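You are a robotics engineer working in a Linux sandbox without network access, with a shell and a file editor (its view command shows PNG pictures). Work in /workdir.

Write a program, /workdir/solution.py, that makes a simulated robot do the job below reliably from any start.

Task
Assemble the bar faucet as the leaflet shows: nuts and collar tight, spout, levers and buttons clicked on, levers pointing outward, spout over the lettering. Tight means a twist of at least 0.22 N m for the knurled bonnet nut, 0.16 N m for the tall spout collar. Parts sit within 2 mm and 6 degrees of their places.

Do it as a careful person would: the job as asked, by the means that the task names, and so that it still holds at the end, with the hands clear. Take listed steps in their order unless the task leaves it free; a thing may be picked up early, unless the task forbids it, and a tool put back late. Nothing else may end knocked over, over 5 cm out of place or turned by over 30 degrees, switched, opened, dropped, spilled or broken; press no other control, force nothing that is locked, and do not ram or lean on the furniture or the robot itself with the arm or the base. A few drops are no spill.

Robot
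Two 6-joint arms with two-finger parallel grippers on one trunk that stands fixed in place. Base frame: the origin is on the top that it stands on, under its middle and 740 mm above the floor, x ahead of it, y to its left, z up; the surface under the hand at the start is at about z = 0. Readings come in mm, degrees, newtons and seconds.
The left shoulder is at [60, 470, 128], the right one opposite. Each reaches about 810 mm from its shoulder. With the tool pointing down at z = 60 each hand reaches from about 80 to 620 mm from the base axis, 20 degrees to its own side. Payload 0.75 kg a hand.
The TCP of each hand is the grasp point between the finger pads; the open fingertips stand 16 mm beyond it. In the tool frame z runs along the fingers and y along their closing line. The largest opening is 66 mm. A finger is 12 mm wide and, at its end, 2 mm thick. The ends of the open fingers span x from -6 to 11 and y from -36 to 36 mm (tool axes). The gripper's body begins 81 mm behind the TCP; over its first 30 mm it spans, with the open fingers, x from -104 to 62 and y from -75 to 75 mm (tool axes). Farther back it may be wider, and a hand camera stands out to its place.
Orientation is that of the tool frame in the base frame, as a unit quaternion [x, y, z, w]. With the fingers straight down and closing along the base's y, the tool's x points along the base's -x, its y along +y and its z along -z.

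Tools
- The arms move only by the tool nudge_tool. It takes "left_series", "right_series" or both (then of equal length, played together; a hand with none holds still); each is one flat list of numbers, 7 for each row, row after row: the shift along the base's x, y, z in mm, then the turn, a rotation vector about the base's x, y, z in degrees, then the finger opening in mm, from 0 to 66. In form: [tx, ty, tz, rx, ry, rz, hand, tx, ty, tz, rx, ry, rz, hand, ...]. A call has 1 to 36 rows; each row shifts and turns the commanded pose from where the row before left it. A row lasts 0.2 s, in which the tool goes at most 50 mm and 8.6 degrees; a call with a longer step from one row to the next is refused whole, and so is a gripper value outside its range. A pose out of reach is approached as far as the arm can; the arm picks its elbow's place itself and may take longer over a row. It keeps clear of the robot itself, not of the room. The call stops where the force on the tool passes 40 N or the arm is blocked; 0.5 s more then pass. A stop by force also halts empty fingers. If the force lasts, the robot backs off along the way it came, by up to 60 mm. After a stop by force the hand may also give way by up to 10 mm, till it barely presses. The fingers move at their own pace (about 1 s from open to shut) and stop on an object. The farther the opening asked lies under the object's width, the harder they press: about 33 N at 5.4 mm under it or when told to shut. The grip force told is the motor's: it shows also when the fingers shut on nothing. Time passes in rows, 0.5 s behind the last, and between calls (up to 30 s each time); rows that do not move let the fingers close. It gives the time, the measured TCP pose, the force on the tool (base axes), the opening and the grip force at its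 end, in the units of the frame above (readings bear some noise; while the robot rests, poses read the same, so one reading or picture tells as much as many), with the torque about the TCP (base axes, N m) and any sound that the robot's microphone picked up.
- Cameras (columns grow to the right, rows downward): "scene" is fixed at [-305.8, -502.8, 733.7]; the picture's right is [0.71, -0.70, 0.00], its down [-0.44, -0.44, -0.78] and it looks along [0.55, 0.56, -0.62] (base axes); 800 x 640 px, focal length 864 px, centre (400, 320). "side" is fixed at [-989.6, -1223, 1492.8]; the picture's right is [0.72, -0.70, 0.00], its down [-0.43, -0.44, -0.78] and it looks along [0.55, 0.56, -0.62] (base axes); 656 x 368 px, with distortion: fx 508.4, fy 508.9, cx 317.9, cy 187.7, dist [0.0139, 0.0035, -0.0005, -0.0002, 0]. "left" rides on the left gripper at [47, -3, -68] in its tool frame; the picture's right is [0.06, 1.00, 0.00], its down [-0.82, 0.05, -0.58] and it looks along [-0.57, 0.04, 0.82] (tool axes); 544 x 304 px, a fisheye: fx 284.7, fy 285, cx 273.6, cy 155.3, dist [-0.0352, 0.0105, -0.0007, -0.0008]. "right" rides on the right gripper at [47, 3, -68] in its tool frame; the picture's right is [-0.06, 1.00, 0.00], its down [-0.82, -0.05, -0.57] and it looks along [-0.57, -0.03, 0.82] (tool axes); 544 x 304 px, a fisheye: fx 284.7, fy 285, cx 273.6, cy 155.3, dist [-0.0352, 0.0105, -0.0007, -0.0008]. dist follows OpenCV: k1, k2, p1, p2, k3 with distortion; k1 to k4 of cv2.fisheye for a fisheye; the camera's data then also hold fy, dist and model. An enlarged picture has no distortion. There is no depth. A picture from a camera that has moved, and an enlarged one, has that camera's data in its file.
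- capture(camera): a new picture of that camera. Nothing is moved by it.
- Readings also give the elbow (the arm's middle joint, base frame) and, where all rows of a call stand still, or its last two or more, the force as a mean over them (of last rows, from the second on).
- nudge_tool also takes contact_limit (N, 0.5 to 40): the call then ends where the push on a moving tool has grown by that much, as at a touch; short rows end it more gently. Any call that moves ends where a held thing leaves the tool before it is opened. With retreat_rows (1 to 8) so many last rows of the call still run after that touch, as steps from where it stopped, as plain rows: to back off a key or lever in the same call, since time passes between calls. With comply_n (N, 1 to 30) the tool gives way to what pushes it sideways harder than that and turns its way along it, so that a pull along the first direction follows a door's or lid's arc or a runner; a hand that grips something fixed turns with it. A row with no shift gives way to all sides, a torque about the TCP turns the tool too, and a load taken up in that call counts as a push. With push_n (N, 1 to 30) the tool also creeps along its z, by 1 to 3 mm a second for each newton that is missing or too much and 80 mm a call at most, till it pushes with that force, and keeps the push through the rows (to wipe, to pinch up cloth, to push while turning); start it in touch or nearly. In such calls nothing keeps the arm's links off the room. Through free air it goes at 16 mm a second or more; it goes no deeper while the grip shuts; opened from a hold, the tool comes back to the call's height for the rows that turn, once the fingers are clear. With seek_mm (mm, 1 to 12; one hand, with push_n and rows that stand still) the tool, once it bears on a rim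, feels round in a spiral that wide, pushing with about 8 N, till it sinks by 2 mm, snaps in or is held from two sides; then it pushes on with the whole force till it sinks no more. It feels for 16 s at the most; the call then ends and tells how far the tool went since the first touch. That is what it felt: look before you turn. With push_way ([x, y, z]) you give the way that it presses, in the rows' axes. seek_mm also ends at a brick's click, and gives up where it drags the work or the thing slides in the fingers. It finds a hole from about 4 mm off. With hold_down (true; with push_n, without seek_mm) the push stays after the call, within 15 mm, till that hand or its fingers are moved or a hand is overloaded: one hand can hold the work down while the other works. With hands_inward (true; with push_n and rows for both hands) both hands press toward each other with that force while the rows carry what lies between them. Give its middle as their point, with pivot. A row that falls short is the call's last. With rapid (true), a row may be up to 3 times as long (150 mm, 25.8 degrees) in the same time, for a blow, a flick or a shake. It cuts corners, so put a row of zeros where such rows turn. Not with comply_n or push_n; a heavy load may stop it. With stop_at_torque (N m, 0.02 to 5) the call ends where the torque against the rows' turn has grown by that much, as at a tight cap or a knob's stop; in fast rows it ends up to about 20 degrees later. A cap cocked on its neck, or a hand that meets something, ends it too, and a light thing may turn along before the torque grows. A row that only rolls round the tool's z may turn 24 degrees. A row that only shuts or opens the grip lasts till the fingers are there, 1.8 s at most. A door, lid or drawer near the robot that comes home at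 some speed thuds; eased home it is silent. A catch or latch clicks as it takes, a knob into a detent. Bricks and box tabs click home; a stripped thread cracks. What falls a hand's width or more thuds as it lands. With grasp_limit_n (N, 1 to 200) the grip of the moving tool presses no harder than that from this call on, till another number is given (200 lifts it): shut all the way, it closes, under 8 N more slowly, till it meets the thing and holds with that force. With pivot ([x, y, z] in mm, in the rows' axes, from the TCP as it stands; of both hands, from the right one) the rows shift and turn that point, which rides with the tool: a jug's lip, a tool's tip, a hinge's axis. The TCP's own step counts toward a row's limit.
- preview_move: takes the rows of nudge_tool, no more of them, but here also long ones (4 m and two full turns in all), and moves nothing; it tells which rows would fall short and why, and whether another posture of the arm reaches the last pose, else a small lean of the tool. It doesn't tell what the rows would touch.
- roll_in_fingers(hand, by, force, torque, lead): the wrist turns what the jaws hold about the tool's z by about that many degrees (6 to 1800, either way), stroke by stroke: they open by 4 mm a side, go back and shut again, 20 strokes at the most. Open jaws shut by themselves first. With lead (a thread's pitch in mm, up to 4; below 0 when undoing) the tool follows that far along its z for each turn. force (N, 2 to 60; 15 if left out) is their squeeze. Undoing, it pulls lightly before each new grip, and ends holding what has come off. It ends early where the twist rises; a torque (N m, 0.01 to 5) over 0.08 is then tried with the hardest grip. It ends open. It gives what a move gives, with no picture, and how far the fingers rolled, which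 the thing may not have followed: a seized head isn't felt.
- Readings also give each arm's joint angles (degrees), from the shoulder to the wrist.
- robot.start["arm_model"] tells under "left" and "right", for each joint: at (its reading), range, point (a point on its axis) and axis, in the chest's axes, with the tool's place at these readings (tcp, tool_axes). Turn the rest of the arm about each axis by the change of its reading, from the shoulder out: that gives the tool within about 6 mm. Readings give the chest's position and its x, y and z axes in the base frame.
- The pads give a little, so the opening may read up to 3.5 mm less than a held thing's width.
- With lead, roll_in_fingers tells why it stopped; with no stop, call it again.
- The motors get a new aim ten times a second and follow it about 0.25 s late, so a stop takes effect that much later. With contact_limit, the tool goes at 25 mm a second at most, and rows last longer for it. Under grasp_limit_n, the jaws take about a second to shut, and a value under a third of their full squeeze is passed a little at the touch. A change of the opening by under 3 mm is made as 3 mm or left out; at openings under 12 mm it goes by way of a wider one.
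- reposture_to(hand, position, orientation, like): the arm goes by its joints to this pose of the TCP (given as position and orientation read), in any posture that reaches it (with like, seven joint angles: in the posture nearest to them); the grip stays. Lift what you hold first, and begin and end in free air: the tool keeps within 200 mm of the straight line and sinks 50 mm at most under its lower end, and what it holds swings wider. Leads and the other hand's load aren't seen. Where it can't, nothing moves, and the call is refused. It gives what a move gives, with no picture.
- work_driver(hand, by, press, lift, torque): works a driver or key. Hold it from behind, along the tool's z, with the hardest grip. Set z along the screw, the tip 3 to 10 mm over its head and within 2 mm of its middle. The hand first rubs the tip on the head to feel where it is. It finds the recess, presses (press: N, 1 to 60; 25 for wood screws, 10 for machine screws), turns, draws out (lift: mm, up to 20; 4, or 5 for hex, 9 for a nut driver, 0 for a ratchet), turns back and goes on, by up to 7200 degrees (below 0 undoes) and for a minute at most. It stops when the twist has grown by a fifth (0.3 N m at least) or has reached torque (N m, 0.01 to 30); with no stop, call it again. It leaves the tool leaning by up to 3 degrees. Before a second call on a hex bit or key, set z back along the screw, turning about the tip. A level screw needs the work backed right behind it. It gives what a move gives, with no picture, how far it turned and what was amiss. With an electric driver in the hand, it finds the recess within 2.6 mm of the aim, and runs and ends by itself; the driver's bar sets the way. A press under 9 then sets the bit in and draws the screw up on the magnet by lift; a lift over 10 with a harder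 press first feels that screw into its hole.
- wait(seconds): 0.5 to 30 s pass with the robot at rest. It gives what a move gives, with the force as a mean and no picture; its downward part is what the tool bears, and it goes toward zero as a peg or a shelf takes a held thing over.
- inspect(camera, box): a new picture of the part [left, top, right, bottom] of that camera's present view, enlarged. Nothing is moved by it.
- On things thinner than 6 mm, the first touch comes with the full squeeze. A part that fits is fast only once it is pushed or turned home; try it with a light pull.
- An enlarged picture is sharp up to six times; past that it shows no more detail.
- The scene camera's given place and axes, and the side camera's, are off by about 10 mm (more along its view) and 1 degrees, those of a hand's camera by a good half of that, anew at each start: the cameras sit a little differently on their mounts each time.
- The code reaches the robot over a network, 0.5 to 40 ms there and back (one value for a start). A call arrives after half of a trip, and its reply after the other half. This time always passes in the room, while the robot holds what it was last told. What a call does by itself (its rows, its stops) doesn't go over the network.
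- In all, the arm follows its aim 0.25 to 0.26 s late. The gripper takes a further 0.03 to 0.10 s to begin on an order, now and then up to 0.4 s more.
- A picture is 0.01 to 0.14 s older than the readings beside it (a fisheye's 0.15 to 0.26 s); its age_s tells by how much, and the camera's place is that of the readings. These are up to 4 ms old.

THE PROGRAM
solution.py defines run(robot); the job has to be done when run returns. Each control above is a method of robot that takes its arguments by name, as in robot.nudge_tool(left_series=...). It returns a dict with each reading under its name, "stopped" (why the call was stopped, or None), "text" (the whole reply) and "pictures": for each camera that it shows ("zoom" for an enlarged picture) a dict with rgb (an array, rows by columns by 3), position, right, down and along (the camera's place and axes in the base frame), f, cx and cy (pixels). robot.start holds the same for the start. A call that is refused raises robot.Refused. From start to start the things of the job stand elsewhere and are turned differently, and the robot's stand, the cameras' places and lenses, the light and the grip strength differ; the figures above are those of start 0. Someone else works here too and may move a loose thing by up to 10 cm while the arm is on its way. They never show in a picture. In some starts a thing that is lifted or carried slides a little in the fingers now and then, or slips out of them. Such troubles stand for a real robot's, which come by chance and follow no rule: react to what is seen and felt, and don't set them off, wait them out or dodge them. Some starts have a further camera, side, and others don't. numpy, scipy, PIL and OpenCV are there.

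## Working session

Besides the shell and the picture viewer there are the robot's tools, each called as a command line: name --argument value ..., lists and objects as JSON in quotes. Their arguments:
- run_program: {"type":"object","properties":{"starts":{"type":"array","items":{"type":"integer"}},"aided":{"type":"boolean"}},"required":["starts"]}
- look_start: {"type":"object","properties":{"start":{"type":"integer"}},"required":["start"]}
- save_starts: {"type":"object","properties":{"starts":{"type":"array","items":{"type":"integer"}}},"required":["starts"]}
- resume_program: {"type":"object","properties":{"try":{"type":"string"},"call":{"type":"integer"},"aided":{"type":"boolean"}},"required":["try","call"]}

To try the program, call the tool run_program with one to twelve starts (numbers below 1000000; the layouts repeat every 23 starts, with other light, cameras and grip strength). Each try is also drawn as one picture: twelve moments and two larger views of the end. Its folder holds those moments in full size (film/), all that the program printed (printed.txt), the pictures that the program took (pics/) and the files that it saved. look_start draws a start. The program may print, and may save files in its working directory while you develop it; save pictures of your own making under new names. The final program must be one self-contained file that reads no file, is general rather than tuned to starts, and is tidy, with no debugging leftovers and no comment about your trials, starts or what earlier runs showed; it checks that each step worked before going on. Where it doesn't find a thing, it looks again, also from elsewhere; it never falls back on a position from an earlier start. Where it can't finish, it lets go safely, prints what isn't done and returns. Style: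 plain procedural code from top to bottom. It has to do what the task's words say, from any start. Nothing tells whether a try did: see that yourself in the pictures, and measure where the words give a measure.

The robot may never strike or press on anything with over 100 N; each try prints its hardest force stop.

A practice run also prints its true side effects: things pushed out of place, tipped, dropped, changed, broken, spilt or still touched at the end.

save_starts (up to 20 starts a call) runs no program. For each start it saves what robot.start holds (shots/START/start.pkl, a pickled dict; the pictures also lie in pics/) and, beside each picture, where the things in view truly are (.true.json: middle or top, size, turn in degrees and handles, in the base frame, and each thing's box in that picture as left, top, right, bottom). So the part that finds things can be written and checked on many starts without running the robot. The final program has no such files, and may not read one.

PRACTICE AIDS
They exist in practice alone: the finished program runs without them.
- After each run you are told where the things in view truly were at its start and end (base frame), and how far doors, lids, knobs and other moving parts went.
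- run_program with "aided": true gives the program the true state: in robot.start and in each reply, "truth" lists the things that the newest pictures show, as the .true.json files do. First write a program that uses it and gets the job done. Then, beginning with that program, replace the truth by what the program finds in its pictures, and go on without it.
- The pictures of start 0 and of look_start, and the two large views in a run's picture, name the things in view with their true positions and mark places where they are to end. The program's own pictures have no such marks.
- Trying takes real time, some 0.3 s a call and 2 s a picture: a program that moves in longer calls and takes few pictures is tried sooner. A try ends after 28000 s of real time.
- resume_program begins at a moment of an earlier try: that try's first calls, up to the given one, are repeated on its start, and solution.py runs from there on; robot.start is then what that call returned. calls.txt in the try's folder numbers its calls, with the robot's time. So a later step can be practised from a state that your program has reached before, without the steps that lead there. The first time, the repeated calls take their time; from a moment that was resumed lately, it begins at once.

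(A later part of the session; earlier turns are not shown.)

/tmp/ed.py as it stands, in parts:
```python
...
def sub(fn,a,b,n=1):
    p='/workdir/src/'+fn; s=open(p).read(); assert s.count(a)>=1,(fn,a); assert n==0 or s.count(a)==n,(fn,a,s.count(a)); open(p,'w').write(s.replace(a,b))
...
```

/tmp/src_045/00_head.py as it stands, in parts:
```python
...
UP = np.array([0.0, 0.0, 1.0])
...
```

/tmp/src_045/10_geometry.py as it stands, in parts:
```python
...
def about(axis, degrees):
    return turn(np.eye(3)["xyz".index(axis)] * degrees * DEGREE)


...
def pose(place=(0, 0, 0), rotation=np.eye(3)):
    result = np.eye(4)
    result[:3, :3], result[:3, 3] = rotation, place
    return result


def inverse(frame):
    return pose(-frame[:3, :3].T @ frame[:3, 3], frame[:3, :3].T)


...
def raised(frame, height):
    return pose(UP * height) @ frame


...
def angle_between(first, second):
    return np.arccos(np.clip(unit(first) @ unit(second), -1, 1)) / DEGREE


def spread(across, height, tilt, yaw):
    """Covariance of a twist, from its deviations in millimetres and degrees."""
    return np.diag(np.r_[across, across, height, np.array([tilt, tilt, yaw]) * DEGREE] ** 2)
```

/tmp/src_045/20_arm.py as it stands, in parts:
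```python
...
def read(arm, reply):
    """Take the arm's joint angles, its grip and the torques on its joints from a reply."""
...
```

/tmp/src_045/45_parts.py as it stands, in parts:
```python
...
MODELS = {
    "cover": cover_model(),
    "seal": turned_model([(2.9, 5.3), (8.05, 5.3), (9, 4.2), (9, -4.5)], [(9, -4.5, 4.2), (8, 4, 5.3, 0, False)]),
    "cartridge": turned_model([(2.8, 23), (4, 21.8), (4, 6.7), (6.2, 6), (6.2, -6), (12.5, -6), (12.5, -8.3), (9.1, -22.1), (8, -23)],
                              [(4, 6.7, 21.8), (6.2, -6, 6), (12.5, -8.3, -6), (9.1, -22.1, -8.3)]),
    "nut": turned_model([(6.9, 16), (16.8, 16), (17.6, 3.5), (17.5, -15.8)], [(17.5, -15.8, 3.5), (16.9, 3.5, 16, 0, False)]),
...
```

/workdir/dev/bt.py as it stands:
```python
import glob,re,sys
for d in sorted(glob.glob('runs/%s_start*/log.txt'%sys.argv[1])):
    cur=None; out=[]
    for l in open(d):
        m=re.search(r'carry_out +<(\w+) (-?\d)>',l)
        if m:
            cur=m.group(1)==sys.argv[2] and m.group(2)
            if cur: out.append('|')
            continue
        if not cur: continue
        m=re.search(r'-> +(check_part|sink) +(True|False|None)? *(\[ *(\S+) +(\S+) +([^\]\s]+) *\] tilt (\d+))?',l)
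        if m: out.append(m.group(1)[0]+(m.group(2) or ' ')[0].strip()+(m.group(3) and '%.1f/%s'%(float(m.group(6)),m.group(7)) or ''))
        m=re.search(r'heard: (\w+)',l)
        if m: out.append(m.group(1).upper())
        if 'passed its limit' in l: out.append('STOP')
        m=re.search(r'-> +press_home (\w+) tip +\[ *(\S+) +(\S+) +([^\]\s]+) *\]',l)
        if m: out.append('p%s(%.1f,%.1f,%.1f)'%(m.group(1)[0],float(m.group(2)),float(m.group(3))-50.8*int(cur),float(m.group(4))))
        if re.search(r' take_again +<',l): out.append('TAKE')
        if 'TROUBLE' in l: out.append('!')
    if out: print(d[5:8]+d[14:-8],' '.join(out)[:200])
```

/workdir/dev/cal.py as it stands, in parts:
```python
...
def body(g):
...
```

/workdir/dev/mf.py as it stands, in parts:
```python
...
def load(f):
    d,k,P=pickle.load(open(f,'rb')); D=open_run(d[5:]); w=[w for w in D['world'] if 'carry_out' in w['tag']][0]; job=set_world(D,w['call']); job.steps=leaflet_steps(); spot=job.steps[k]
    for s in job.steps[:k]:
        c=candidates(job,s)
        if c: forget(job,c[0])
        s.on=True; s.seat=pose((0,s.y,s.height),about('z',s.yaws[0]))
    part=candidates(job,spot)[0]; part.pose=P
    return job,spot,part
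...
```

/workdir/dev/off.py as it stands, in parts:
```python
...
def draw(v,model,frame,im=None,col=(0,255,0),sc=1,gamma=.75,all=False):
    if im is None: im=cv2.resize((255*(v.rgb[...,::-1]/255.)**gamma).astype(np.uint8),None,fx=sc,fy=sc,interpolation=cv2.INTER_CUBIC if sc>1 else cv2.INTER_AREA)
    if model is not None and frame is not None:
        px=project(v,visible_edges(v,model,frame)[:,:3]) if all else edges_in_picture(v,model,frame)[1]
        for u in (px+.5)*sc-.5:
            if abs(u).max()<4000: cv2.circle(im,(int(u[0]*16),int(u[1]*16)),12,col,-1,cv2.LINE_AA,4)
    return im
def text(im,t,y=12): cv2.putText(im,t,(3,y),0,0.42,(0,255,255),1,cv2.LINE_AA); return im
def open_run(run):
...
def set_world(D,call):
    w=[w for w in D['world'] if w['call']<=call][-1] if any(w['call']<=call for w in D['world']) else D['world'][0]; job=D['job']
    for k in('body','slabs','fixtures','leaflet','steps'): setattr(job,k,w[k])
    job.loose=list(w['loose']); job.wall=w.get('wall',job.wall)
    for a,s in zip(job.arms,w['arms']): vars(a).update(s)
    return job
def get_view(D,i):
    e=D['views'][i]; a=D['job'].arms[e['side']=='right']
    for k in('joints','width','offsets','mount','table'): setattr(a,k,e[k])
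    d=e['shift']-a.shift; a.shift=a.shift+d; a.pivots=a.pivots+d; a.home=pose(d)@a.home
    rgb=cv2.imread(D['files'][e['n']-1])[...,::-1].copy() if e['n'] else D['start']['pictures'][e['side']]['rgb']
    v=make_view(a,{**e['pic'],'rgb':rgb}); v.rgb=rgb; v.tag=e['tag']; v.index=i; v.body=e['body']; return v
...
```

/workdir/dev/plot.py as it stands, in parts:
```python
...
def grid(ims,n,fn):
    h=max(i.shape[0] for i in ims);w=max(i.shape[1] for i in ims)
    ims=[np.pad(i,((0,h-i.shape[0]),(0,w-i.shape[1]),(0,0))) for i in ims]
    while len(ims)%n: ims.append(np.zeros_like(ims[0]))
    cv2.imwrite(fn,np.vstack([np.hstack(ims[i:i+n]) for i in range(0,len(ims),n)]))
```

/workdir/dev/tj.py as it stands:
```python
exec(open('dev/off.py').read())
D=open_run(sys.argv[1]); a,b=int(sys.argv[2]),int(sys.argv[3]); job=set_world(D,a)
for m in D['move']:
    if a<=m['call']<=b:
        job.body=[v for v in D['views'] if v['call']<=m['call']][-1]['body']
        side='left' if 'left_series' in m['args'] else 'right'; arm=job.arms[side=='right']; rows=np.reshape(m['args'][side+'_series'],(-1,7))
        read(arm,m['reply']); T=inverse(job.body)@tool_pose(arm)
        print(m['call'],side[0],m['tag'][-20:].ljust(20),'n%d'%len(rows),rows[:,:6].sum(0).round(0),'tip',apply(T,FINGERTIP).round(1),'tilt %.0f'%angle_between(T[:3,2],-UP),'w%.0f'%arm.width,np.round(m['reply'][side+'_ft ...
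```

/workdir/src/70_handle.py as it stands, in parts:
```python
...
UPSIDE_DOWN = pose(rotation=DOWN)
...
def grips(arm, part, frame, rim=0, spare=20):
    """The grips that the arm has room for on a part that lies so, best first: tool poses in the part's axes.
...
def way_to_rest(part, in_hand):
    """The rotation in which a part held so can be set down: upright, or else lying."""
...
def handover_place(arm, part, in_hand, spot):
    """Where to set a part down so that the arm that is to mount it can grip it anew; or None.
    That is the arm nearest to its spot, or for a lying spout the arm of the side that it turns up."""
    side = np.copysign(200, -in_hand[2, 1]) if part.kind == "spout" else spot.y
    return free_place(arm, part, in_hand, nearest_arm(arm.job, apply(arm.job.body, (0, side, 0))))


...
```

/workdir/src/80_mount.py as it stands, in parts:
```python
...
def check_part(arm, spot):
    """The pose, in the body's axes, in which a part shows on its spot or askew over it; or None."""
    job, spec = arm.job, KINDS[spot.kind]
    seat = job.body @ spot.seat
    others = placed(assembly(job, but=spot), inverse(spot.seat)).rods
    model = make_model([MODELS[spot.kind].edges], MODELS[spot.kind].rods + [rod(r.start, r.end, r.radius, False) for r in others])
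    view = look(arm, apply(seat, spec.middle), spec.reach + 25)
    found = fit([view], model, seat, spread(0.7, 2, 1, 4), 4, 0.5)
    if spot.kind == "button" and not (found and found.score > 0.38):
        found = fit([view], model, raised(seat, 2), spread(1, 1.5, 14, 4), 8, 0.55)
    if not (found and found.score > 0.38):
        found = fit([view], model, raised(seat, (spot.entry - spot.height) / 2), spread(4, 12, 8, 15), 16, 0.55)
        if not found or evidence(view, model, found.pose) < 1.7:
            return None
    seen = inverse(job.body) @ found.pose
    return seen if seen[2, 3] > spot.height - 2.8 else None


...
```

```bash
cd /workdir && cp -r src /tmp/src_046 && cat dev/ed.py && cat > /tmp/e1.py <<'E'
exec(open('dev/ed.py').read())
sub('80_mount.py','''    if spot.kind == "button" and not (found and found.score > 0.38):
        found = fit([view], model, raised(seat, 2), spread(1, 1.5, 14, 4), 8, 0.55)
''','''    if spot.kind == "button" and not (found and found.score > 0.52):
        cocked = fit([view], model, raised(seat, 2), spread(1, 1.5, 20, 4), 14, 0.6)
        found = max(found, cocked, key=lambda choice: choice.score if choice else 0)
''')
E
python /tmp/e1.py; cat > /tmp/a2.py <<'E'
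exec(open('dev/off.py').read())
ims=[]
for r,vs in (('046_start327',[294,344,346]),('044_start248',[282,285]),('046_start324',[317,319]),('046_start323',[295,320,323]),('046_start320',[822,824]),('046_start321',[357,374,378]),('046_start326',[401]),('046_start325',[322,325]),('040_start31',[360,342]),('046_start322',[348])):
    D=open_run(r)
    for i in vs:
        e=D['views'][i]; job=set_world(D,e['call']); v=get_view(D,i); job.body=e['body']
        port=1 if e['tag'].startswith('butt1') else -1
        spot=[s for s in job.steps if s.kind=='button' and s.y*port>0][0]; spot.seat=pose((0,spot.y,spot.height))
        look=lambda *a:v; got=[]
        _f=fit
        def fit(*a):
            f=_f(*a); got.append(f and round(f.score,2)); return f
        t=time.time(); seen=check_part(job.arms[e['side']=='right'],spot); fit=_f
        s='%s %d %s %s'%(r[-3:],i,' '.join(map(str,got)),None if seen is None else 't%.0f z%.1f'%(angle_between(seen[:3,2],UP),seen[2,3])); print(s,'%.1fs'%(time.time()-t))
        im=draw(v,MODELS['button'],None if seen is None else job.body@seen); h=im.shape[0]
        ims.append(text(cv2.resize(im[h//5:-h//5,h//5:-h//5],(214,214),interpolation=cv2.INTER_AREA),s))
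grid(ims,7,'m0.png')
E
python /tmp/a2.py
```

```text
import re
def sub(fn,a,b,n=1):
    p='/workdir/src/'+fn; s=open(p).read(); assert s.count(a)>=1,(fn,a); assert n==0 or s.count(a)==n,(fn,a,s.count(a)); open(p,'w').write(s.replace(a,b))
def func(fn,name,new):
    p='/workdir/src/'+fn; s=open(p).read(); m=re.search(r'^def %s\(.*?(?=^\S|\Z)'%name,s[0:],re.S|re.M)
    i=s.index('def %s('%name) if s.startswith('def %s('%name) else s.index('\ndef %s('%name)+1
    m=re.search(r'\n\n\n(?=\S)|\n*\Z',s[i:]); j=i+m.start()
    open(p,'w').write(s[:i]+new.strip('\n')+s[j:] if new.strip() else s[:i]+s[j:].lstrip('\n'))
327 294 0.36 0.83 t27 z46.0 0.1s
327 344 0.32 0.77 t25 z46.7 0.1s
327 346 0.44 0.71 t26 z45.7 0.1s
248 282 0.37 0.62 t27 z45.9 0.1s
248 285 0.39 0.62 t27 z45.8 0.1s
324 317 0.34 0.71 t22 z45.0 0.1s
324 319 0.47 0.79 t12 z45.2 0.1s
323 295 0.33 0.74 t31 z45.9 0.1s
323 320 0.47 0.58 t41 z45.4 0.4s
323 323 0.41 0.64 t30 z46.1 0.1s
320 822 0.36 0.72 t24 z45.2 0.1s
320 824 0.37 0.71 t24 z45.7 0.1s
321 357 0.48 0.87 t21 z45.7 0.1s
321 374 0.36 0.82 t31 z46.5 0.1s
321 378 0.39 0.8 t25 z45.8 0.1s
326 401 0.4 0.74 t26 z46.4 0.1s
325 322 0.39 0.81 t28 z46.3 0.1s
325 325 0.4 0.8 t26 z46.0 0.1s
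t31 360 0.4 0.69 t26 z46.0 0.1s
t31 342 0.62 t0 z42.3 0.1s
322 348 0.57 t0 z43.7 0.1s
```

View /workdir/m0.png

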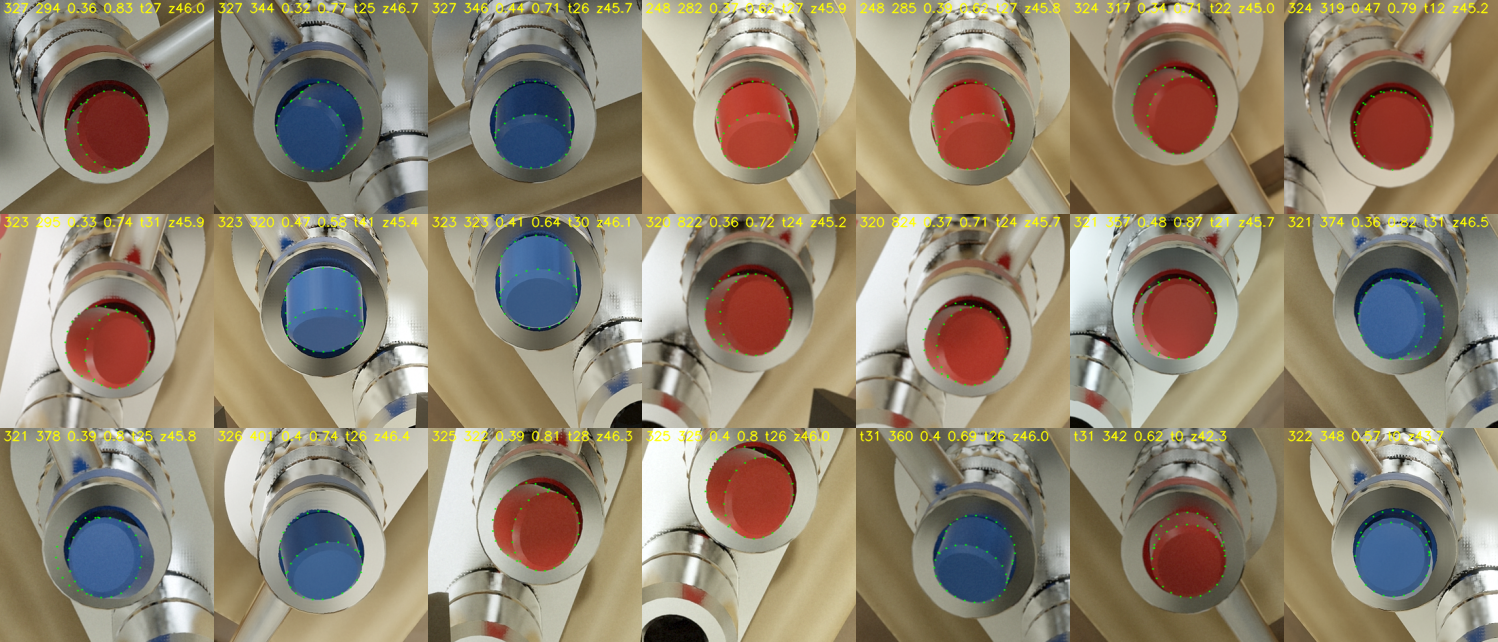

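```bash
cd /workdir && for r in 040 044 046; do python dev/bt.py $r button; done; n=$(grep "carry_out *<button -1" runs/040_start31/log.txt | head -1 | sed 's/#\([0-9]*\).*/\1/'); ./lg 040_start31 $((n+8)) $((n+45)) | grep -v "fit "; python dev/tj.py 040_start31 $((n+12)) $((n+36))
```

```text
04031 | sT46.3/0 c42.2/0 SNAP pT(-1.1,1.7,49.8) c43.5/0 | sT46.4/1 c44.4/0 SNAP STOP pT(-0.3,-1.8,50.1) c43.6/1
04032 | sT45.7/0 c44.2/0 SNAP pT(-0.7,0.2,50.2) c43.2/0 | ! | sT44.2/0 c44.7/0 SNAP pT(0.2,-0.5,50.0) c44.1/0
04033 | sT46.3/0 c44.1/0 SNAP pT(0.3,1.5,50.4) c43.3/0 | sT46.5/1 c44.8/0 SNAP pT(0.1,0.9,50.8) c44.0/0
04034 | SNAP sT43.8/0 c43.9/0 | sT44.5/1 c44.3/0 SNAP pT(-0.1,-0.8,50.8) c43.8/0
04036 | sT46.0/0 c44.0/0 SNAP pT(-0.8,0.4,49.9) c43.1/0 | sT46.5/1 c44.5/0 SNAP pT(-0.4,-0.7,50.0) c44.0/0
04040 | sT45.5/1 c44.4/0 SNAP pT(-1.5,-0.2,49.8) c43.6/0 | sT47.5/0 c44.7/0 SNAP pT(-0.1,-0.3,50.7) c43.8/0
04042 | sT46.5/1 c44.3/0 SNAP pT(-1.0,0.9,50.3) c43.1/0 | sT45.1/1 c44.8/0 SNAP pT(-0.6,-0.3,49.9) c43.9/0
04045 | ! | sT45.1/1 c43.8/0 SNAP pT(0.1,1.4,50.5) c42.6/0 | sT46.1/1 c44.2/0 SNAP pT(-0.3,-0.6,49.6) c43.6/0
04048 | sT45.9/1 c44.4/0 SNAP pT(-0.3,0.7,50.7) c42.6/0 | sT45.9/0 c44.5/0 SNAP pT(0.9,1.2,52.1) c43.8/0
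04059 | sT46.4/0 c43.5/0 SNAP pT(-0.9,1.0,50.4) c42.4/1 | sT44.5/1 c44.8/0 SNAP pT(0.4,-0.5,50.4) c43.8/0
04065 | sF47.6/0 sF47.9/1 sF47.9/0 ! | sT46.0/0 c44.0/0 SNAP pT(-0.8,0.6,50.9) c43.0/1 | sT46.3/1 c44.7/0 SNAP pT(1.2,0.6,51.5) c43.7/0
04068 | sT46.4/0 c44.0/0 SNAP pT(-0.4,-0.2,50.6) c42.9/1 | sT45.9/0 c45.1/0 SNAP pT(-0.6,-1.2,50.3) c44.3/0
044234 | sT44.0/1 c43.5/0 SNAP pT(-1.6,0.7,50.9) c42.6/0 | sT45.1/1 c44.4/0 SNAP pT(-0.7,-1.3,49.8) c43.8/0
044242 | sT46.3/1 c43.7/0 SNAP pT(-0.5,0.2,50.1) c42.7/0 | sT46.2/1 c44.9/0 SNAP pT(-2.9,2.2,51.9) c44.1/0
044243 | sT46.1/0 c44.2/0 SNAP pT(-0.4,0.3,50.7) c43.1/0 | sT46.3/1 c44.9/0 SNAP pT(0.1,-0.4,50.1) c44.1/0
044245 | ! | sT46.0/0 c43.7/0 SNAP pT(-0.9,1.3,50.2) c43.2/0 | sT45.5/0 c44.3/0 SNAP pT(-1.3,-0.3,50.8) c43.8/0
044248 | sT45.2/1 cN STOP cN cN ! | ! | ! | ! | ! | ! | ! | ! | ! | ! | ! | !
046320 | sF47.9/0 c45.2/24 c42.0/0 SNAP pT(1.9,-1.1,56.1) c42.6/0 | ! | sT45.2/1 c44.3/0 SNAP pT(-0.8,0.6,51.0) c43.6/0
046321 | sT47.1/1 c42.7/0 SNAP pT(-0.4,0.8,49.6) c43.1/0 | sF48.0/0 c46.4/31 c46.2/31 c46.3/30 TAKE sT45.1/1 c44.5/0 SNAP pT(-0.7,-1.3,50.5) c43.7/0
046322 | ! | sT45.9/1 c43.7/1 SNAP pT(-0.9,1.2,49.8) c42.5/1 | sF48.3/0 c43.7/0 SNAP pT(0.2,-2.4,50.3) c43.7/0
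046323 | sT47.3/0 c45.9/32 c45.8/31 c45.1/32 TAKE sT45.9/1 c43.8/0 SNAP pT(-0.0,1.0,49.5) c42.7/0 | sF47.8/0 c44.1/0 pF(1.5,2.2,59.0) c43.9/0 STOP STOP STOP pF(-0.6,-2.1,54.4) c44.9/0 TAKE ! | ! | sT44.6/0 c
046324 | sT45.3/0 c44.9/21 c44.2/0 SNAP pT(-0.3,-1.8,53.5) c43.4/0 | ! | sT45.2/1 c44.4/0 SNAP pT(0.5,0.7,51.0) c43.9/0
046325 | sF48.0/0 c44.6/0 STOP STOP STOP pF(2.1,-0.2,53.3) c44.2/0 SNAP pT(0.0,-0.3,49.7) c43.1/0 | sT47.3/1 c44.3/0 SNAP pT(-0.8,-1.3,50.2) c43.6/0
046326 | ! | sT45.4/0 c44.4/0 SNAP pT(-0.5,-0.2,51.2) c43.5/0 | sF48.0/0 c45.7/24 c44.6/0 STOP SNAP STOP pT(0.8,-1.1,50.1) c43.9/0
046327 | sT46.4/0 c45.4/29 c45.8/25 c45.5/28 TAKE POP SNAP POP SNAP STOP POP STOP sT-40.3/2 ! | cN cN ! | sT45.2/1 SNAP c44.1/0 | sT47.3/0 c46.3/24 c44.1/0 pF(-4.6,4.7,54.9) c44.7/0 SNAP pT(-0.7,1.4,52.3) c4
#969 v353 -> examine (blue button [370.7 -269.5 14.2] tilt 0 yaw -0 m2.4) cpu 8.0
#969 v353 -> plan_for plan right cost 14 slant 0 place False cpu 2.5
#969 v353 take_hold right (blue button [370.7 -269.5 14.2] tilt 0 yaw -0 m2.4) grip [2.9 1.6 15.5] sl0 open 36
#978 v355 -> take_hold w 14.7 tq [-0.1 -1.6 -0.7 0. -0.3 0. ]
#980 v356 -> sight_held True [3.6 -0.3 13.8] z [0.2 0. -10. ]
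#982 v357 -> sight_body [259.7 -42.2 72. ] tilt 0 yaw 3
#983 v358 -> sight_held True [2.9 -0.5 15.8] z [-0. 0. -10.]
#986 v359 -> sight_held True [2.8 -0.4 15.9] z [-0. 0. -10.]
#987 v359 -> bring_over [0.2 -50.7 52.4] tilt 1 yaw 30
#988 v359 -> sink True [-1.3 -50.9 46.4] tilt 1 yaw 30 w 14.7 tq [-0.3 -3.3 -3.3 0.2 0.4 -0. ]
#990 v359 check <button -1> right
#991 v360 -> sight_body [259.7 -42. 72.4] tilt 0 yaw 3
#992 v361 -> check_part [-0.4 -51. 44.4] tilt 0 yaw 30
#992 v361 click_on <button -1>
#992 v361 stand_over <button -1> [3.5 0. 15. ] 51 0
#994 v362 -> sight_body [259.8 -42.1 72.2] tilt 0 yaw 3
972 r tt-1:fetch/take_hold n5 [ -0.  -0. -18.  -0.   1.   0.] tip [  97.7 -233.6  -37.9] tilt 0 w37 [ 1. -0.  6.] el 108  
973 r tt-1:fetch/take_hold n3 [ 0.  0. -7.  0.  0. -0.] tip [  97.7 -233.8  -45.4] tilt 0 w37 [1. 0. 6.] el 108  
974 r tt-1:fetch/take_hold n2 [ 0.  0. -2.  0.  0. -0.] tip [  96.8 -233.   -48.2] tilt 1 w37 [-3. -2.  5.] el 108  
976 r tt-1:fetch/take_hold n3 [ 0.  2. -6.  0. -0.  1.] tip [  99.1 -231.9  -53. ] tilt 0 w37 [1. 2. 5.] el 108  
977 r tt-1:fetch/take_hold n2 [ 0. -3. -5. -0.  0. -0.] tip [  98.8 -233.2  -56.9] tilt 0 w37 [1. 1. 7.] el 109  
978 r tt-1:fetch/take_hold n2 [0. 0. 0. 0. 0. 0.] tip [  98.9 -234.2  -58.4] tilt 0 w15 [-2. -1.  3.] el 109  
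979 r butt-1:fetch/lift    n7 [ 4.  2. 53.  1. -2. -0.] tip [  99.6 -233.3  -20.4] tilt 0 w15 [ 2.  2. -9.] el 106  
981 r ring_over/bring_over n17 [-120.  179.   71.   -3.    2.   32.] tip [ -2.8 -50.1  67.4] tilt 1 w15 [1. 1. 6.] el 80  
984 r ring_over/bring_over n3 [ 4. -3. -7.  0.  0. -0.] tip [ -0.4 -51.   61. ] tilt 1 w15 [0. 2. 6.] el 81  
985 r ring_over/bring_over n2 [-0. -0. -3.  0.  0. -0.] tip [  0.9 -51.1  58.2] tilt 1 w15 [0. 2. 6.] el 82  
987 r ring_over/bring_over n2 [-3.  1. -4. -0. -0.  0.] tip [ -0.5 -51.   53.3] tilt 1 w15 [2. 1. 5.] el 83  
988 r butt-1:put_on/sink   n3 [-0. -0. -7.  0. -0.  0.] tip [ -2.  -51.2  47.3] tilt 1 w15 [ 4.  5. 11.] el 84  
989 r tt-1:put_on/leave_on n2 [0. 0. 0. 0. 0. 0.] tip [ -2.4 -51.7  45.4] tilt 1 w28 [2. 3. 5.] el 84  
990 r tt-1:put_on/leave_on n9 [-1. -2. 81.  2. -1. -0.] tip [ -3.2 -50.7 107.4] tilt 1 w28 [ 1.  1. -8.] el 74  
993 r :click_on/stand_over n4 [  5.  -2. -14.   1.  -0.  -3.] tip [  1.6 -51.8  97.4] tilt 0 w0 [ 9. 18.  6.] el 77  
995 r :click_on/stand_over n7 [ -4.   2. -29.   0.  -0.   1.] tip [ -1.6 -51.4  69.7] tilt 1 w0 [ 9. 15.  2.] el 82  
996 r :click_on/stand_over n4 [  4.  -0. -12.   1.  -0.  -1.] tip [  0.8 -52.4  57.8] tilt 1 w0 [ 8. 16.  2.] el 85  
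```

```bash
cd /workdir && n=$(grep "carry_out *<button 1" runs/044_start248/log.txt | head -1 | sed 's/#\([0-9]*\).*/\1/'); ./lg 044_start248 $((n+8)) $((n+36)) | grep -v "fit "; python dev/tj.py 044_start248 $((n+12)) $((n+34)); grep -n "FINGER\b" src/*.py | head -3; sed -n '/^FINGER/,/^$/p' src/30_vision.py
```

```text
#747 v277 -> take_hold w 14.8 tq [-0. -2.7 -1.9 0.1 0.2 0. ]
#749 v278 -> sight_held True [2.8 -0.1 13.8] z [0.1 -0.1 -10. ]
#751 v279 -> sight_body [303.1 -41.8 72. ] tilt 0 yaw -4
#752 v280 -> sight_held True [2. -0.3 16.1] z [-0.1 -0. -10. ]
#754 v281 -> sight_held True [1.9 -0.4 16.3] z [-0.1 -0. -10. ]
#756 v281 -> bring_over [0.2 50.6 52.1] tilt 1 yaw 30
#757 v281 -> sink True [0.1 48.9 45.2] tilt 1 yaw 30 w 14.8 tq [0.2 3.5 -1.4 -0.1 0.4 0. ]
#759 v281 check <button 1> right
#760 v282 -> sight_body [303. -42.1 71.9] tilt 0 yaw -4
#761 v283 -> check_part None
#762 v283 !! stopped in row 4 (right hand): the force on the tool passed its limit at 40 N (the readings are from after the stop)
#764 v285 -> sight_body [303.2 -42.2 72. ] tilt 0 yaw -4
#765 v286 -> check_part None
#767 v287 -> sight_body [302.6 -42.1 72.3] tilt 0 yaw -4
#768 v288 -> check_part None
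#768 v288 TROUBLE the button is not on its spot @ carry_out
#768 v288 recover <button 1>
#768 v288 free_hand left
#768 v288 free_hand right
745 r utt1:fetch/take_hold n3 [ 0. -0. -7. -0. -1. -0.] tip [ 147.4 -167.7  -52.9] tilt 1 w36 [6. 3. 7.] el 91  
746 r utt1:fetch/take_hold n2 [-0.  0. -4. -0.  0.  1.] tip [ 147.1 -167.6  -57.1] tilt 0 w36 [4. 2. 7.] el 91  
747 r utt1:fetch/take_hold n2 [0. 0. 0. 0. 0. 0.] tip [ 146.8 -168.1  -58.6] tilt 0 w15 [2. 1. 7.] el 91  
748 r butt1:fetch/lift     n7 [ 3.  3. 56.  2. -2.  0.] tip [ 146.  -168.5  -23.5] tilt 0 w15 [ -1.  -1. -10.] el 89  
750 r ring_over/bring_over n17 [-138.  223.   77.   -1.    3.   28.] tip [ 0.1 50.7 68.1] tilt 1 w15 [ -6. -14.  -3.] el 39  
753 r ring_over/bring_over n3 [-3. -4. 10.  3. -2. -0.] tip [-1.7 49.5 59.3] tilt 0 w15 [18. 34.  8.] el 44  
755 r ring_over/bring_over n2 [ 1.  0. -5. -0. -0.  0.] tip [-1.7 49.9 54.3] tilt 0 w15 [15. 28.  5.] el 45  
756 r ring_over/bring_over n2 [ 3. -1. -2. -0.  0. -1.] tip [-0.9 49.5 53.3] tilt 1 w15 [ 3.  4. -5.] el 46  
757 r butt1:put_on/sink    n3 [-1. -1. -9. -0.  0.  0.] tip [-1.  47.7 46.5] tilt 0 w15 [16. 31.  8.] el 48  
758 r utt1:put_on/leave_on n2 [0. 0. 0. 0. 0. 0.] tip [-1.  47.6 46.7] tilt 0 w28 [10. 19.  3.] el 48  
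759 r utt1:put_on/leave_on n9 [ 1. -0. 43. -2.  1.  1.] tip [ -1.5  45.9 105.7] tilt 1 w28 [-16. -31. -14.] el 30  
762 r utt1:carry_out/check n21 [ -8.  -8.  10.  -2.   4. -83.] tip [ -1.9  45.8 107.8] tilt 0 w66 [-16. -31. -14.] el 30  STOP
766 r utt1:carry_out/check n9 [  1. -15.  11.  12.  -9.  20.] tip [  2.4  35.8 100.8] tilt 11 w66 [14. 25.  7.] el 61  
src/30_vision.py:7:FINGER = np.array([[15, -1.6, 8.6, -0.1, 1.2], [-25, -16.4, 16.4, 4, 19.5], [-36, -21, 25, 5, 21], [-62, -33, 25, 5, 21]])
src/30_vision.py:65:    sections = np.vstack([np.linspace(first, second, 4) for first, second in zip(FINGER, FINGER[1:])])
src/60_plan.py:17:                          for first, second, count in zip(FINGER, FINGER[1:], (7, 2, 3))])
FINGER = np.array([[15, -1.6, 8.6, -0.1, 1.2], [-25, -16.4, 16.4, 4, 19.5], [-36, -21, 25, 5, 21], [-62, -33, 25, 5, 21]])
```

```bash
cd /workdir && grep -n "INJECT flip" -A6 runs/046_start32[0246]/log.txt | cut -c1-190 | head -30; cat > /tmp/a3.py <<'E'
exec(open('dev/off.py').read())
D=open_run('046_start324'); call=[int(l.split()[0][1:]) for l in open(D['dir']+'/log.txt') if 'INJECT flip' in l][0]
job=set_world(D,call+1); spot=[s for s in job.steps if not s.done][0]
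part=[p for p in job.loose if p.kind=='button' and p.colour==spot.colour][0]; print(part.pose)
if part.pose[2,2]>0: part.pose=part.pose@UPSIDE_DOWN
for arm in job.arms:
    G=grips(arm,part,part.pose); print(arm.side,[(round(g.cost),g.slant,g.pose[:3,3].round(1)) for g in G[:5]])
    for g in G[:2]:
        ih=inverse(g.pose); rest=way_to_rest(part,ih); print(rest.round(2), handover_place(arm,part,ih,spot))
        place=pose((250,arm.outward*150,8),rest); print([(round(t.cost),t.slant) for t in grips(arm,part,place)[:5]])
E
python /tmp/a3.py
```

```text
runs/046_start320/log.txt:1556:#2110 v828    INJECT flip
runs/046_start320/log.txt-1557-#2110 v828    -> plan_for None cpu 3.4
runs/046_start320/log.txt-1558-#2110 v828    examine right (blue button [ 430.8 -218.    14.3] tilt 179 yaw 180 m2.6)
runs/046_start320/log.txt-1559-#2113 v829     -> identify at [ 430.8 -218. ] (blue button [ 431.8 -217.5   15.2] tilt 180 yaw 180 m2.6) cpu 2.5
runs/046_start320/log.txt-1560-#2115 v831      -> identify at [ 450. -272.] None cpu 1.3
runs/046_start320/log.txt-1561-#2116 v832      -> identify at [ 468. -300.] None cpu 1.3
runs/046_start320/log.txt-1562-#2117 v833      -> identify at [ 426. -192.] None cpu 1.9
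--
runs/046_start322/log.txt:609:#845 v304    INJECT flip
runs/046_start322/log.txt-610-#845 v304    -> plan_for None cpu 3.7
runs/046_start322/log.txt-611-#845 v304    examine right (red button [ 380.1 -160.2   14.6] tilt 180 yaw 180 m2.8)
runs/046_start322/log.txt-612-#847 v305     -> identify at [ 380.1 -160.2] (red button [ 379.7 -160.4   16.4] tilt 180 yaw 180 m2.7) cpu 1.0
runs/046_start322/log.txt-613-#849 v307      -> identify at [ 362. -124.] None cpu 0.7
runs/046_start322/log.txt-614-#850 v308      -> identify at [ 404. -138.] None cpu 1.0
runs/046_start322/log.txt-615-#850 v308    -> examine (red button [ 379.7 -160.4   16.4] tilt 180 yaw 180 m2.7) cpu 3.1
--
runs/046_start324/log.txt:644:#875 v323    INJECT flip
runs/046_start324/log.txt-645-#875 v323    -> plan_for plan right cost -1 slant 135 place [ 395. -150.    8.] tilt 90 yaw 180 cpu 1.0
runs/046_start324/log.txt-646-#875 v323    examine right (blue button [ 380.1 -276.    14.4] tilt 180 yaw 180 m2.3)
runs/046_start324/log.txt-647-#878 v324     -> identify at [ 380.1 -276. ] (blue button [ 380.2 -276.8   14.9] tilt 179 yaw 180 m2.3) cpu 1.0
runs/046_start324/log.txt-648-#880 v326      -> identify at [ 400. -310.] None cpu 0.8
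runs/046_start324/log.txt-649-#881 v327      -> identify at [ 366. -238.] None cpu 0.5
runs/046_start324/log.txt-650-#882 v328      -> identify at [ 402. -336.] None cpu 1.1
--
runs/046_start326/log.txt:657:#950 v344    INJECT flip
runs/046_start326/log.txt-658-#950 v344    -> plan_for None cpu 3.3
runs/046_start326/log.txt-659-#950 v344    examine right (red button [ 433.1 -160.2   14.5] tilt 180 yaw -180 m2.4)
runs/046_start326/log.txt-660-#952 v345     -> identify at [ 433.1 -160.2] (red button [ 431.8 -161.4   14.7] tilt 0 yaw -0 m2.6) cpu 0.9
runs/046_start326/log.txt-661-#954 v347      -> identify at [ 454. -138.] None cpu 1.1
runs/046_start326/log.txt-662-#955 v348      -> identify at [ 412. -144.] None cpu 1.0
[[  -1.      0.     -0.    380.09]
 [   0.      1.     -0.   -275.98]
 [   0.     -0.     -1.     14.35]
 [   0.      0.      0.      1.  ]]
left []
right [(126, 135, array([-1. , 10.8, -9.9])), (130, 150, array([ -0.8,   8.8, -12.2])), (131, 135, array([ -0.6,   6.1, -14.8])), (135, 150, array([ -0.3,   3.1, -15.5])), (135, 165, array([ -0.6,   6.3, -14.2]))]
[[ 0.   -0.    1.  ]
 [ 1.    0.09  0.  ]
 [-0.09  1.    0.  ]] [[  -1.     -0.09    0.    395.  ]
 [   0.     -0.      1.   -150.  ]
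 [  -0.09    1.      0.      7.97]
 [   0.      0.      0.      1.  ]]
[]
[[-0.    0.    1.  ]
 [ 1.    0.09  0.  ]
 [-0.09  1.   -0.  ]] None
[]
```

```bash
cd /workdir && cat > /tmp/a3.py <<'E'
exec(open('dev/off.py').read())
for r in (320,322,324,326):
    D=open_run('046_start%d'%r); call=[int(l.split()[0][1:]) for l in open(D['dir']+'/log.txt') if 'INJECT flip' in l][0]
    job=set_world(D,call+12); spot=[s for s in job.steps if not s.done][0]
    part=[p for p in job.loose if p.kind=='button' and p.colour==spot.colour][0]
    if part.pose[2,2]>0: part.pose=part.pose@UPSIDE_DOWN
    arm=job.arms[1]
    G=grips(arm,part,part.pose); print(r,part.pose[:3,3],[(round(g.cost),g.slant) for g in G[:7]])
    for g in G[:3]:
        ih=inverse(g.pose); rest=way_to_rest(part,ih); P=handover_place(arm,part,ih,spot)
        print('  ',P is not None and P[:3,3],'lying grips',[[(round(t.cost),t.slant) for t in grips(a,part,pose((200,a.outward*220,8),about('z',y)@rest))[:1]] for a in job.arms for y in (0,90,180,270)])
E
python /tmp/a3.py
```

```text
320 [ 432.16 -217.57   14.7 ] [(136, 165), (137, 180), (139, 165)]
   False lying grips [[(85, 60)], [(100, 60)], [(46, 45)], [(104, 90)], [(93, 75)], [], [(46, 45)], []]
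   False lying grips [[(85, 60)], [(100, 60)], [(46, 45)], [(104, 90)], [(93, 75)], [], [(46, 45)], []]
   False lying grips [[(46, 45)], [(104, 90)], [(85, 60)], [(100, 60)], [(46, 45)], [], [(93, 75)], []]Traceback (most recent call last):
  File "/tmp/a3.py", line 5, in <module>
    part=[p for p in job.loose if p.kind=='button' and p.colour==spot.colour][0]
         ~~~~~~~~~~~~~~~~~~~~~~~~~~~~~~~~~~~~~~~~~~~~~~~~~~~~~~~~~~~~~~~~~~~~^^^
IndexError: list index out of range
```

```bash
cd /workdir && n=$(grep "turn_over" runs/046_start323/log.txt | head -1 | sed 's/#\([0-9]*\).*/\1/'); ./lg 046_start323 $((n+12)) $((n+60)) | grep -v "fit " | head -30; cat > /tmp/a3.py <<E
exec(open('dev/off.py').read())
for r,call in ((323,$n),(324,875)):
    D=open_run('046_start%d'%r)
    for w in [w for w in D['world'] if w['call']>=call and w['tag'].endswith('plan_for')][:3]:
        job=set_world(D,w['call']); job.loose=list(w['loose']); spot=[s for s in job.steps if not s.done][0]
        part=[p for p in job.loose if p.kind=='button' and p.colour==spot.colour][0]
        for arm in job.arms:
            G=grips(arm,part,part.pose); print(r,w['call'],arm.side,part.pose[:3,3],part.pose[2,:3],[(round(g.cost),g.slant) for g in G[:9]])
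            print('  ',[handover_place(arm,part,inverse(g.pose),spot) is not None for g in G[:9]])
E
python /tmp/a3.py
```

```text
#1000 v329 -> take_hold w 14.6 tq [-0.4 2.6 -1.3 0.1 0.3 0.1]
#1002 v330 -> sight_held True [3.4 0.2 14.5] z [-0.3 -0.1 -10. ]
#1002 v330 put_away right
#1003 v331 -> sight_held True [3.4 0.2 14.4] z [-0.3 -0.2 -10. ]
#1003 v331 set_down right [200. 0. 4.7] tilt 0 yaw 30
#1005 v332 -> sight_held True [3.3 0.1 14.6] z [-0.3 -0.2 -10. ]
#1011 v332 TROUBLE the button does not click that way up @ carry_out/turn_over
#1011 v332 recover <button -1>
#1011 v332 free_hand left
#1011 v332 free_hand right
#1012 v332 regain_body right
#1015 v334 carry_out <button -1>
#1015 v334 -> plan_for None cpu 3.3
#1015 v334 examine right (blue button [200.3 1.5 4.7] tilt 180 yaw -150 m4.0)
#1017 v335 -> identify at [200.3 1.5] (blue button [200.9 1.5 5.4] tilt 180 yaw -150 m2.8) cpu 1.0
#1018 v336 -> examine (blue button [200.9 1.5 5.4] tilt 180 yaw -150 m2.8) cpu 1.2
#1018 v336 -> plan_for None cpu 3.0
#1018 v336 -> plan_for None cpu 3.2
#1018 v336 TROUBLE there is no room to grip the button @ carry_out/fetch/lose
#1018 v336 recover <button -1>
#1018 v336 free_hand left
#1018 v336 free_hand right
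#1019 v336 regain_body right
#1022 v338 carry_out <button -1>
#1025 v340 -> identify at [194. -2.] (blue button [200.7 1.6 4.8] tilt 0 yaw 0 m2.7)
#1026 v341 -> plan_for plan right cost 14 slant 0 place False cpu 3.0
#1026 v341 examine right (blue button [200.7 1.6 4.8] tilt 0 yaw 0 m2.7)
#1028 v342 -> identify at [200.7 1.6] (blue button [200.6 1.3 5.5] tilt 0 yaw 0 m2.8)
#1029 v343 -> examine (blue button [200.6 1.3 5.5] tilt 0 yaw 0 m2.8) cpu 1.0
#1029 v343 -> plan_for plan right cost 14 slant 0 place False cpu 2.3
323 1015 left [200.32   1.45   4.7 ] [ 0.  0. -1.] [(131, 135), (133, 150), (134, 150), (136, 165), (137, 165), (138, 165), (140, 180), (148, 150), (186, 180)]
   [False, False, False, False, False, False, False, False, False]
323 1015 right [200.32   1.45   4.7 ] [ 0.  0. -1.] [(132, 135), (133, 150), (135, 165), (135, 150), (138, 165), (138, 165), (142, 180), (150, 150), (183, 180)]
   [False, False, False, False, False, False, False, False, False]
323 1018 left [200.88   1.5    5.42] [-0.01  0.   -1.  ] [(131, 135), (131, 150), (134, 150), (135, 165), (136, 165), (138, 165), (139, 180), (141, 150), (143, 180)]
   [False, False, False, False, False, False, False, False, False]
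323 1018 right [200.88   1.5    5.42] [-0.01  0.   -1.  ] [(132, 150), (132, 135), (134, 150), (135, 165), (139, 165), (139, 165), (139, 180), (143, 180), (158, 150)]
   [False, False, False, False, False, False, False, False, False]
323 1018 left [200.88   1.5    5.42] [-0.01  0.   -1.  ] [(131, 135), (131, 150), (134, 150), (135, 165), (136, 165), (138, 165), (139, 180), (141, 150), (143, 180)]
   [False, False, False, False, False, False, False, False, False]
323 1018 right [200.88   1.5    5.42] [-0.01  0.   -1.  ] [(132, 150), (132, 135), (134, 150), (135, 165), (139, 165), (139, 165), (139, 180), (143, 180), (158, 150)]
   [False, False, False, False, False, False, False, False, False]
324 875 left [ 380.09 -275.98   14.35] [ 0. -0. -1.] []
   []
324 875 right [ 380.09 -275.98   14.35] [ 0. -0. -1.] [(126, 135), (130, 150), (131, 135), (135, 150), (135, 165), (141, 180)]
   [True, False, False, False, False, False]
324 883 left [ 380.25 -276.83   14.93] [ 0.01 -0.   -1.  ] []
   []
324 883 right [ 380.25 -276.83   14.93] [ 0.01 -0.   -1.  ] [(140, 165), (142, 180), (144, 150), (145, 150), (147, 135)]
   [False, False, False, False, False]
324 883 left [ 380.25 -276.83   14.93] [ 0.01 -0.   -1.  ] []
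   []
324 883 right [ 380.25 -276.83   14.93] [ 0.01 -0.   -1.  ] [(140, 165), (142, 180), (144, 150), (145, 150), (147, 135)]
   [False, False, False, False, False]
```

```bash
cd /workdir && for r in 041 045 039 038; do python dev/bt.py $r button; done; python - <<'E'
import json,glob
for f in glob.glob('/workdir/shots/0/pics/*.true.json')[:1]:
    for t in json.load(open(f))['things']:
        if 'button' in t['name'] or 'index' in t['name']: print(t)
E
```

```text
041100 | sT46.6/1 c44.2/0 SNAP pT(-0.7,1.5,51.3) c43.2/0 | sT44.5/0 c44.4/0 SNAP pT(0.3,-0.3,50.3) c43.7/0
041101 | ! | sT43.4/0 c42.7/0 STOP STOP pF(0.2,1.4,50.6) c42.5/0 pF(0.0,1.6,53.2) c43.7/0 STOP STOP STOP pF(-0.5,-0.1,50.9) c43.5/0 STOP STOP pF(-0.3,1.0,50.5) c43.6/0 STOP pF(-0.5,-0.5,51.8) c43.9/0 STOP ST
041102 | sT46.9/0 c44.3/0 SNAP pT(-1.0,1.1,49.9) c43.4/0 | sT45.5/1 c44.8/0 SNAP pT(0.5,-0.3,49.8) c44.1/0
041103 | sT45.7/0 c43.6/0 SNAP pT(0.9,-0.3,51.4) c42.9/0 | sT46.6/0 c44.5/0 SNAP pT(-0.3,-0.6,50.0) c43.5/0
041104 | ! | sT47.0/0 c44.1/0 SNAP pT(0.1,-0.7,52.4) c43.1/1 | sT46.2/1 c44.6/0 SNAP pT(-1.0,-0.2,50.1) c43.9/0
041106 | sT45.9/0 c44.3/0 SNAP pT(-0.5,1.2,51.6) c43.6/1 | sT46.5/0 c44.5/0 SNAP pT(-1.0,-0.7,50.1) c43.9/0
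041107 | sT45.6/0 c43.9/0 SNAP pT(-0.6,-0.4,50.1) c43.3/1 | sT45.3/0 c44.3/0 SNAP pT(0.4,-0.7,50.5) c43.7/0
041108 | ! | sT43.9/1 c44.4/0 SNAP pT(-0.1,0.3,50.1) c42.7/0 | sT46.2/0 c44.5/0 SNAP pT(0.4,-0.3,50.9) c44.0/0
041109 | sT46.3/1 c43.9/0 SNAP pT(-0.3,-1.2,50.0) c42.8/0 | sT44.7/1 c44.9/0 SNAP pT(-0.5,-0.6,53.3) c43.9/0
041110 | sT45.1/0 c44.3/0 SNAP pT(0.7,1.7,51.1) c42.9/0 | sT46.4/0 c44.7/0 SNAP pT(0.3,-0.3,51.1) c44.1/0
041111 | THUD ! | ! | sT44.8/1 c43.8/0 SNAP pT(-0.8,0.7,50.4) c43.1/0 | sT44.3/1 c44.7/0 SNAP pT(-1.6,-1.1,51.1) c43.8/0
045300 | sF48.2/0 sT44.4/1 c43.9/0 SNAP pT(-0.6,1.4,51.7) c43.0/0 | sF47.9/0 sT46.5/1 c44.3/0 SNAP pT(-1.4,-0.1,49.8) c43.5/0
045302 | sT45.5/0 c44.1/0 SNAP pT(-0.3,0.6,51.0) c43.3/0 | sT46.5/0 c47.0/1 SNAP pT(-0.6,0.8,51.2) c44.0/0
045303 | sT47.4/1 c44.2/0 SNAP pT(-1.0,0.6,50.3) c43.1/0 | sT46.1/1 c44.5/0 SNAP pT(-0.1,-1.6,51.5) c43.6/0
045304 | sT46.1/0 c44.2/0 SNAP pT(-0.9,0.6,49.9) c43.4/0 | sT46.5/0 c44.6/0 SNAP pT(0.3,0.9,49.9) c43.9/0
045305 | sF48.3/0 sT45.3/1 c44.6/0 SNAP pT(-0.4,1.1,50.1) c43.3/0 | sT45.8/1 c45.8/1 SNAP pT(-1.0,-0.7,49.8) c44.0/0
045306 | sF47.7/0 sT45.3/1 c44.2/0 SNAP pT(0.8,1.4,52.6) c43.5/0 | sT45.2/0 c44.6/0 SNAP pT(2.1,2.2,54.7) c44.1/0
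045307 | sF48.7/1 sT45.2/1 c44.4/0 SNAP pT(-1.1,1.6,49.6) c42.7/0 | sT45.7/0 c44.9/0 SNAP pT(-0.2,-1.5,50.3) c43.8/0
045308 | sF47.9/0 sT44.5/1 c44.0/0 SNAP pT(-0.0,-0.9,52.5) c43.1/0 | sT47.0/1 c44.8/0 SNAP pT(1.0,1.1,52.4) c44.1/0
045309 | sT46.5/1 c45.9/27 pF(-5.0,-0.9,51.9) c43.5/0 STOP STOP pF(0.0,2.2,50.0) c43.1/0 STOP STOP STOP pF(0.1,1.1,50.3) c42.9/0 ! | c43.0/0 ! | c43.0/0 ! | c43.0/0 ! | c43.4/0 ! | c42.9/0 ! | c43.1/0 ! | c4
045317 | sT47.1/1 c44.0/0 SNAP pT(0.1,0.8,49.3) c43.4/0 | sT45.1/0 c44.5/0 SNAP pT(0.7,-0.3,50.3) c43.8/0
03912 | sT45.1/0 c44.2/0 SNAP pT(-0.4,0.1,49.8) c43.4/0 | sT44.9/0 c44.9/0 SNAP pT(0.0,-0.7,49.5) c43.9/0
03913 | sT46.1/0 c44.3/0 SNAP pT(-1.3,0.8,50.3) c43.4/0 | sT46.4/1 c44.3/0 SNAP pT(-1.4,-0.3,50.9) c43.3/0
03914 | sT46.3/0 c44.3/0 SNAP pT(0.6,-0.5,50.5) c43.1/0 | sT46.3/1 c44.7/1 SNAP pT(-1.1,-1.8,50.3) c43.8/0
03915 | sT44.9/1 c44.0/0 SNAP pT(-0.5,1.1,49.7) c43.4/0 | sT46.2/0 c44.5/0 SNAP pT(0.2,0.5,51.6) c43.7/0
03916 | sT44.8/0 c43.5/0 SNAP pT(-0.2,0.5,51.1) c43.4/0 | sT45.0/0 c44.1/0 SNAP pT(0.1,-0.6,50.1) c43.5/0
03917 | sT46.5/1 c44.1/0 SNAP pT(-0.6,0.6,50.1) c43.2/0 | sT45.3/0 c44.6/0 SNAP pT(-0.5,-0.2,50.1) c43.8/0
03918 | sT46.8/0 c44.3/0 SNAP pT(-0.3,1.6,49.8) c43.0/0 | sT46.0/0 c44.3/0 SNAP pT(-0.2,-0.3,50.5) c44.1/0
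03919 | ! | sT46.1/0 c44.1/0 SNAP pT(0.6,1.7,51.0) c42.7/0 | sT45.4/1 c44.8/0 SNAP pT(0.5,0.3,50.7) c44.2/0
03920 | sT46.3/1 c43.8/0 SNAP pT(-0.1,-0.1,50.2) c42.8/0 | sT46.0/1 c44.7/0 SNAP pT(-0.6,-0.4,51.2) c44.0/0
03921 | sT46.2/1 c43.9/0 SNAP pT(-0.5,1.8,50.2) c43.1/0 | sT45.7/0 c44.8/0 SNAP pT(-0.7,-0.1,50.1) c44.2/0
03922 | sT44.7/1 c43.9/0 SNAP pT(-0.8,1.4,50.7) c43.0/0 | sT44.4/0 c44.5/0 SNAP pT(-1.6,-2.2,49.7) c43.7/0
03825 | sT43.6/0 c43.7/0 SNAP pT(1.3,-2.3,55.0) c43.3/0 | sT44.5/0 c44.2/0 SNAP pT(-0.0,0.1,51.2) c43.5/1
03850 | sT44.3/1 c44.3/0 SNAP pT(-0.1,-0.2,49.6) c43.4/0 | sT45.0/1 c44.3/0 SNAP pT(-0.0,0.7,50.5) c43.8/0
{'name': 'index button', 'centre': [380.0, -165.0, 16.0], 'size': [16.0, 16.0, 11.0], 'yaw': -90.0, 'tilt': 0, 'foot_top_z': [10.0, 21.0]}
{'name': 'index button', 'centre': [380.0, -225.0, 16.0], 'size': [16.0, 16.0, 11.0], 'yaw': -90.0, 'tilt': 0, 'foot_top_z': [10.0, 21.0]}
```

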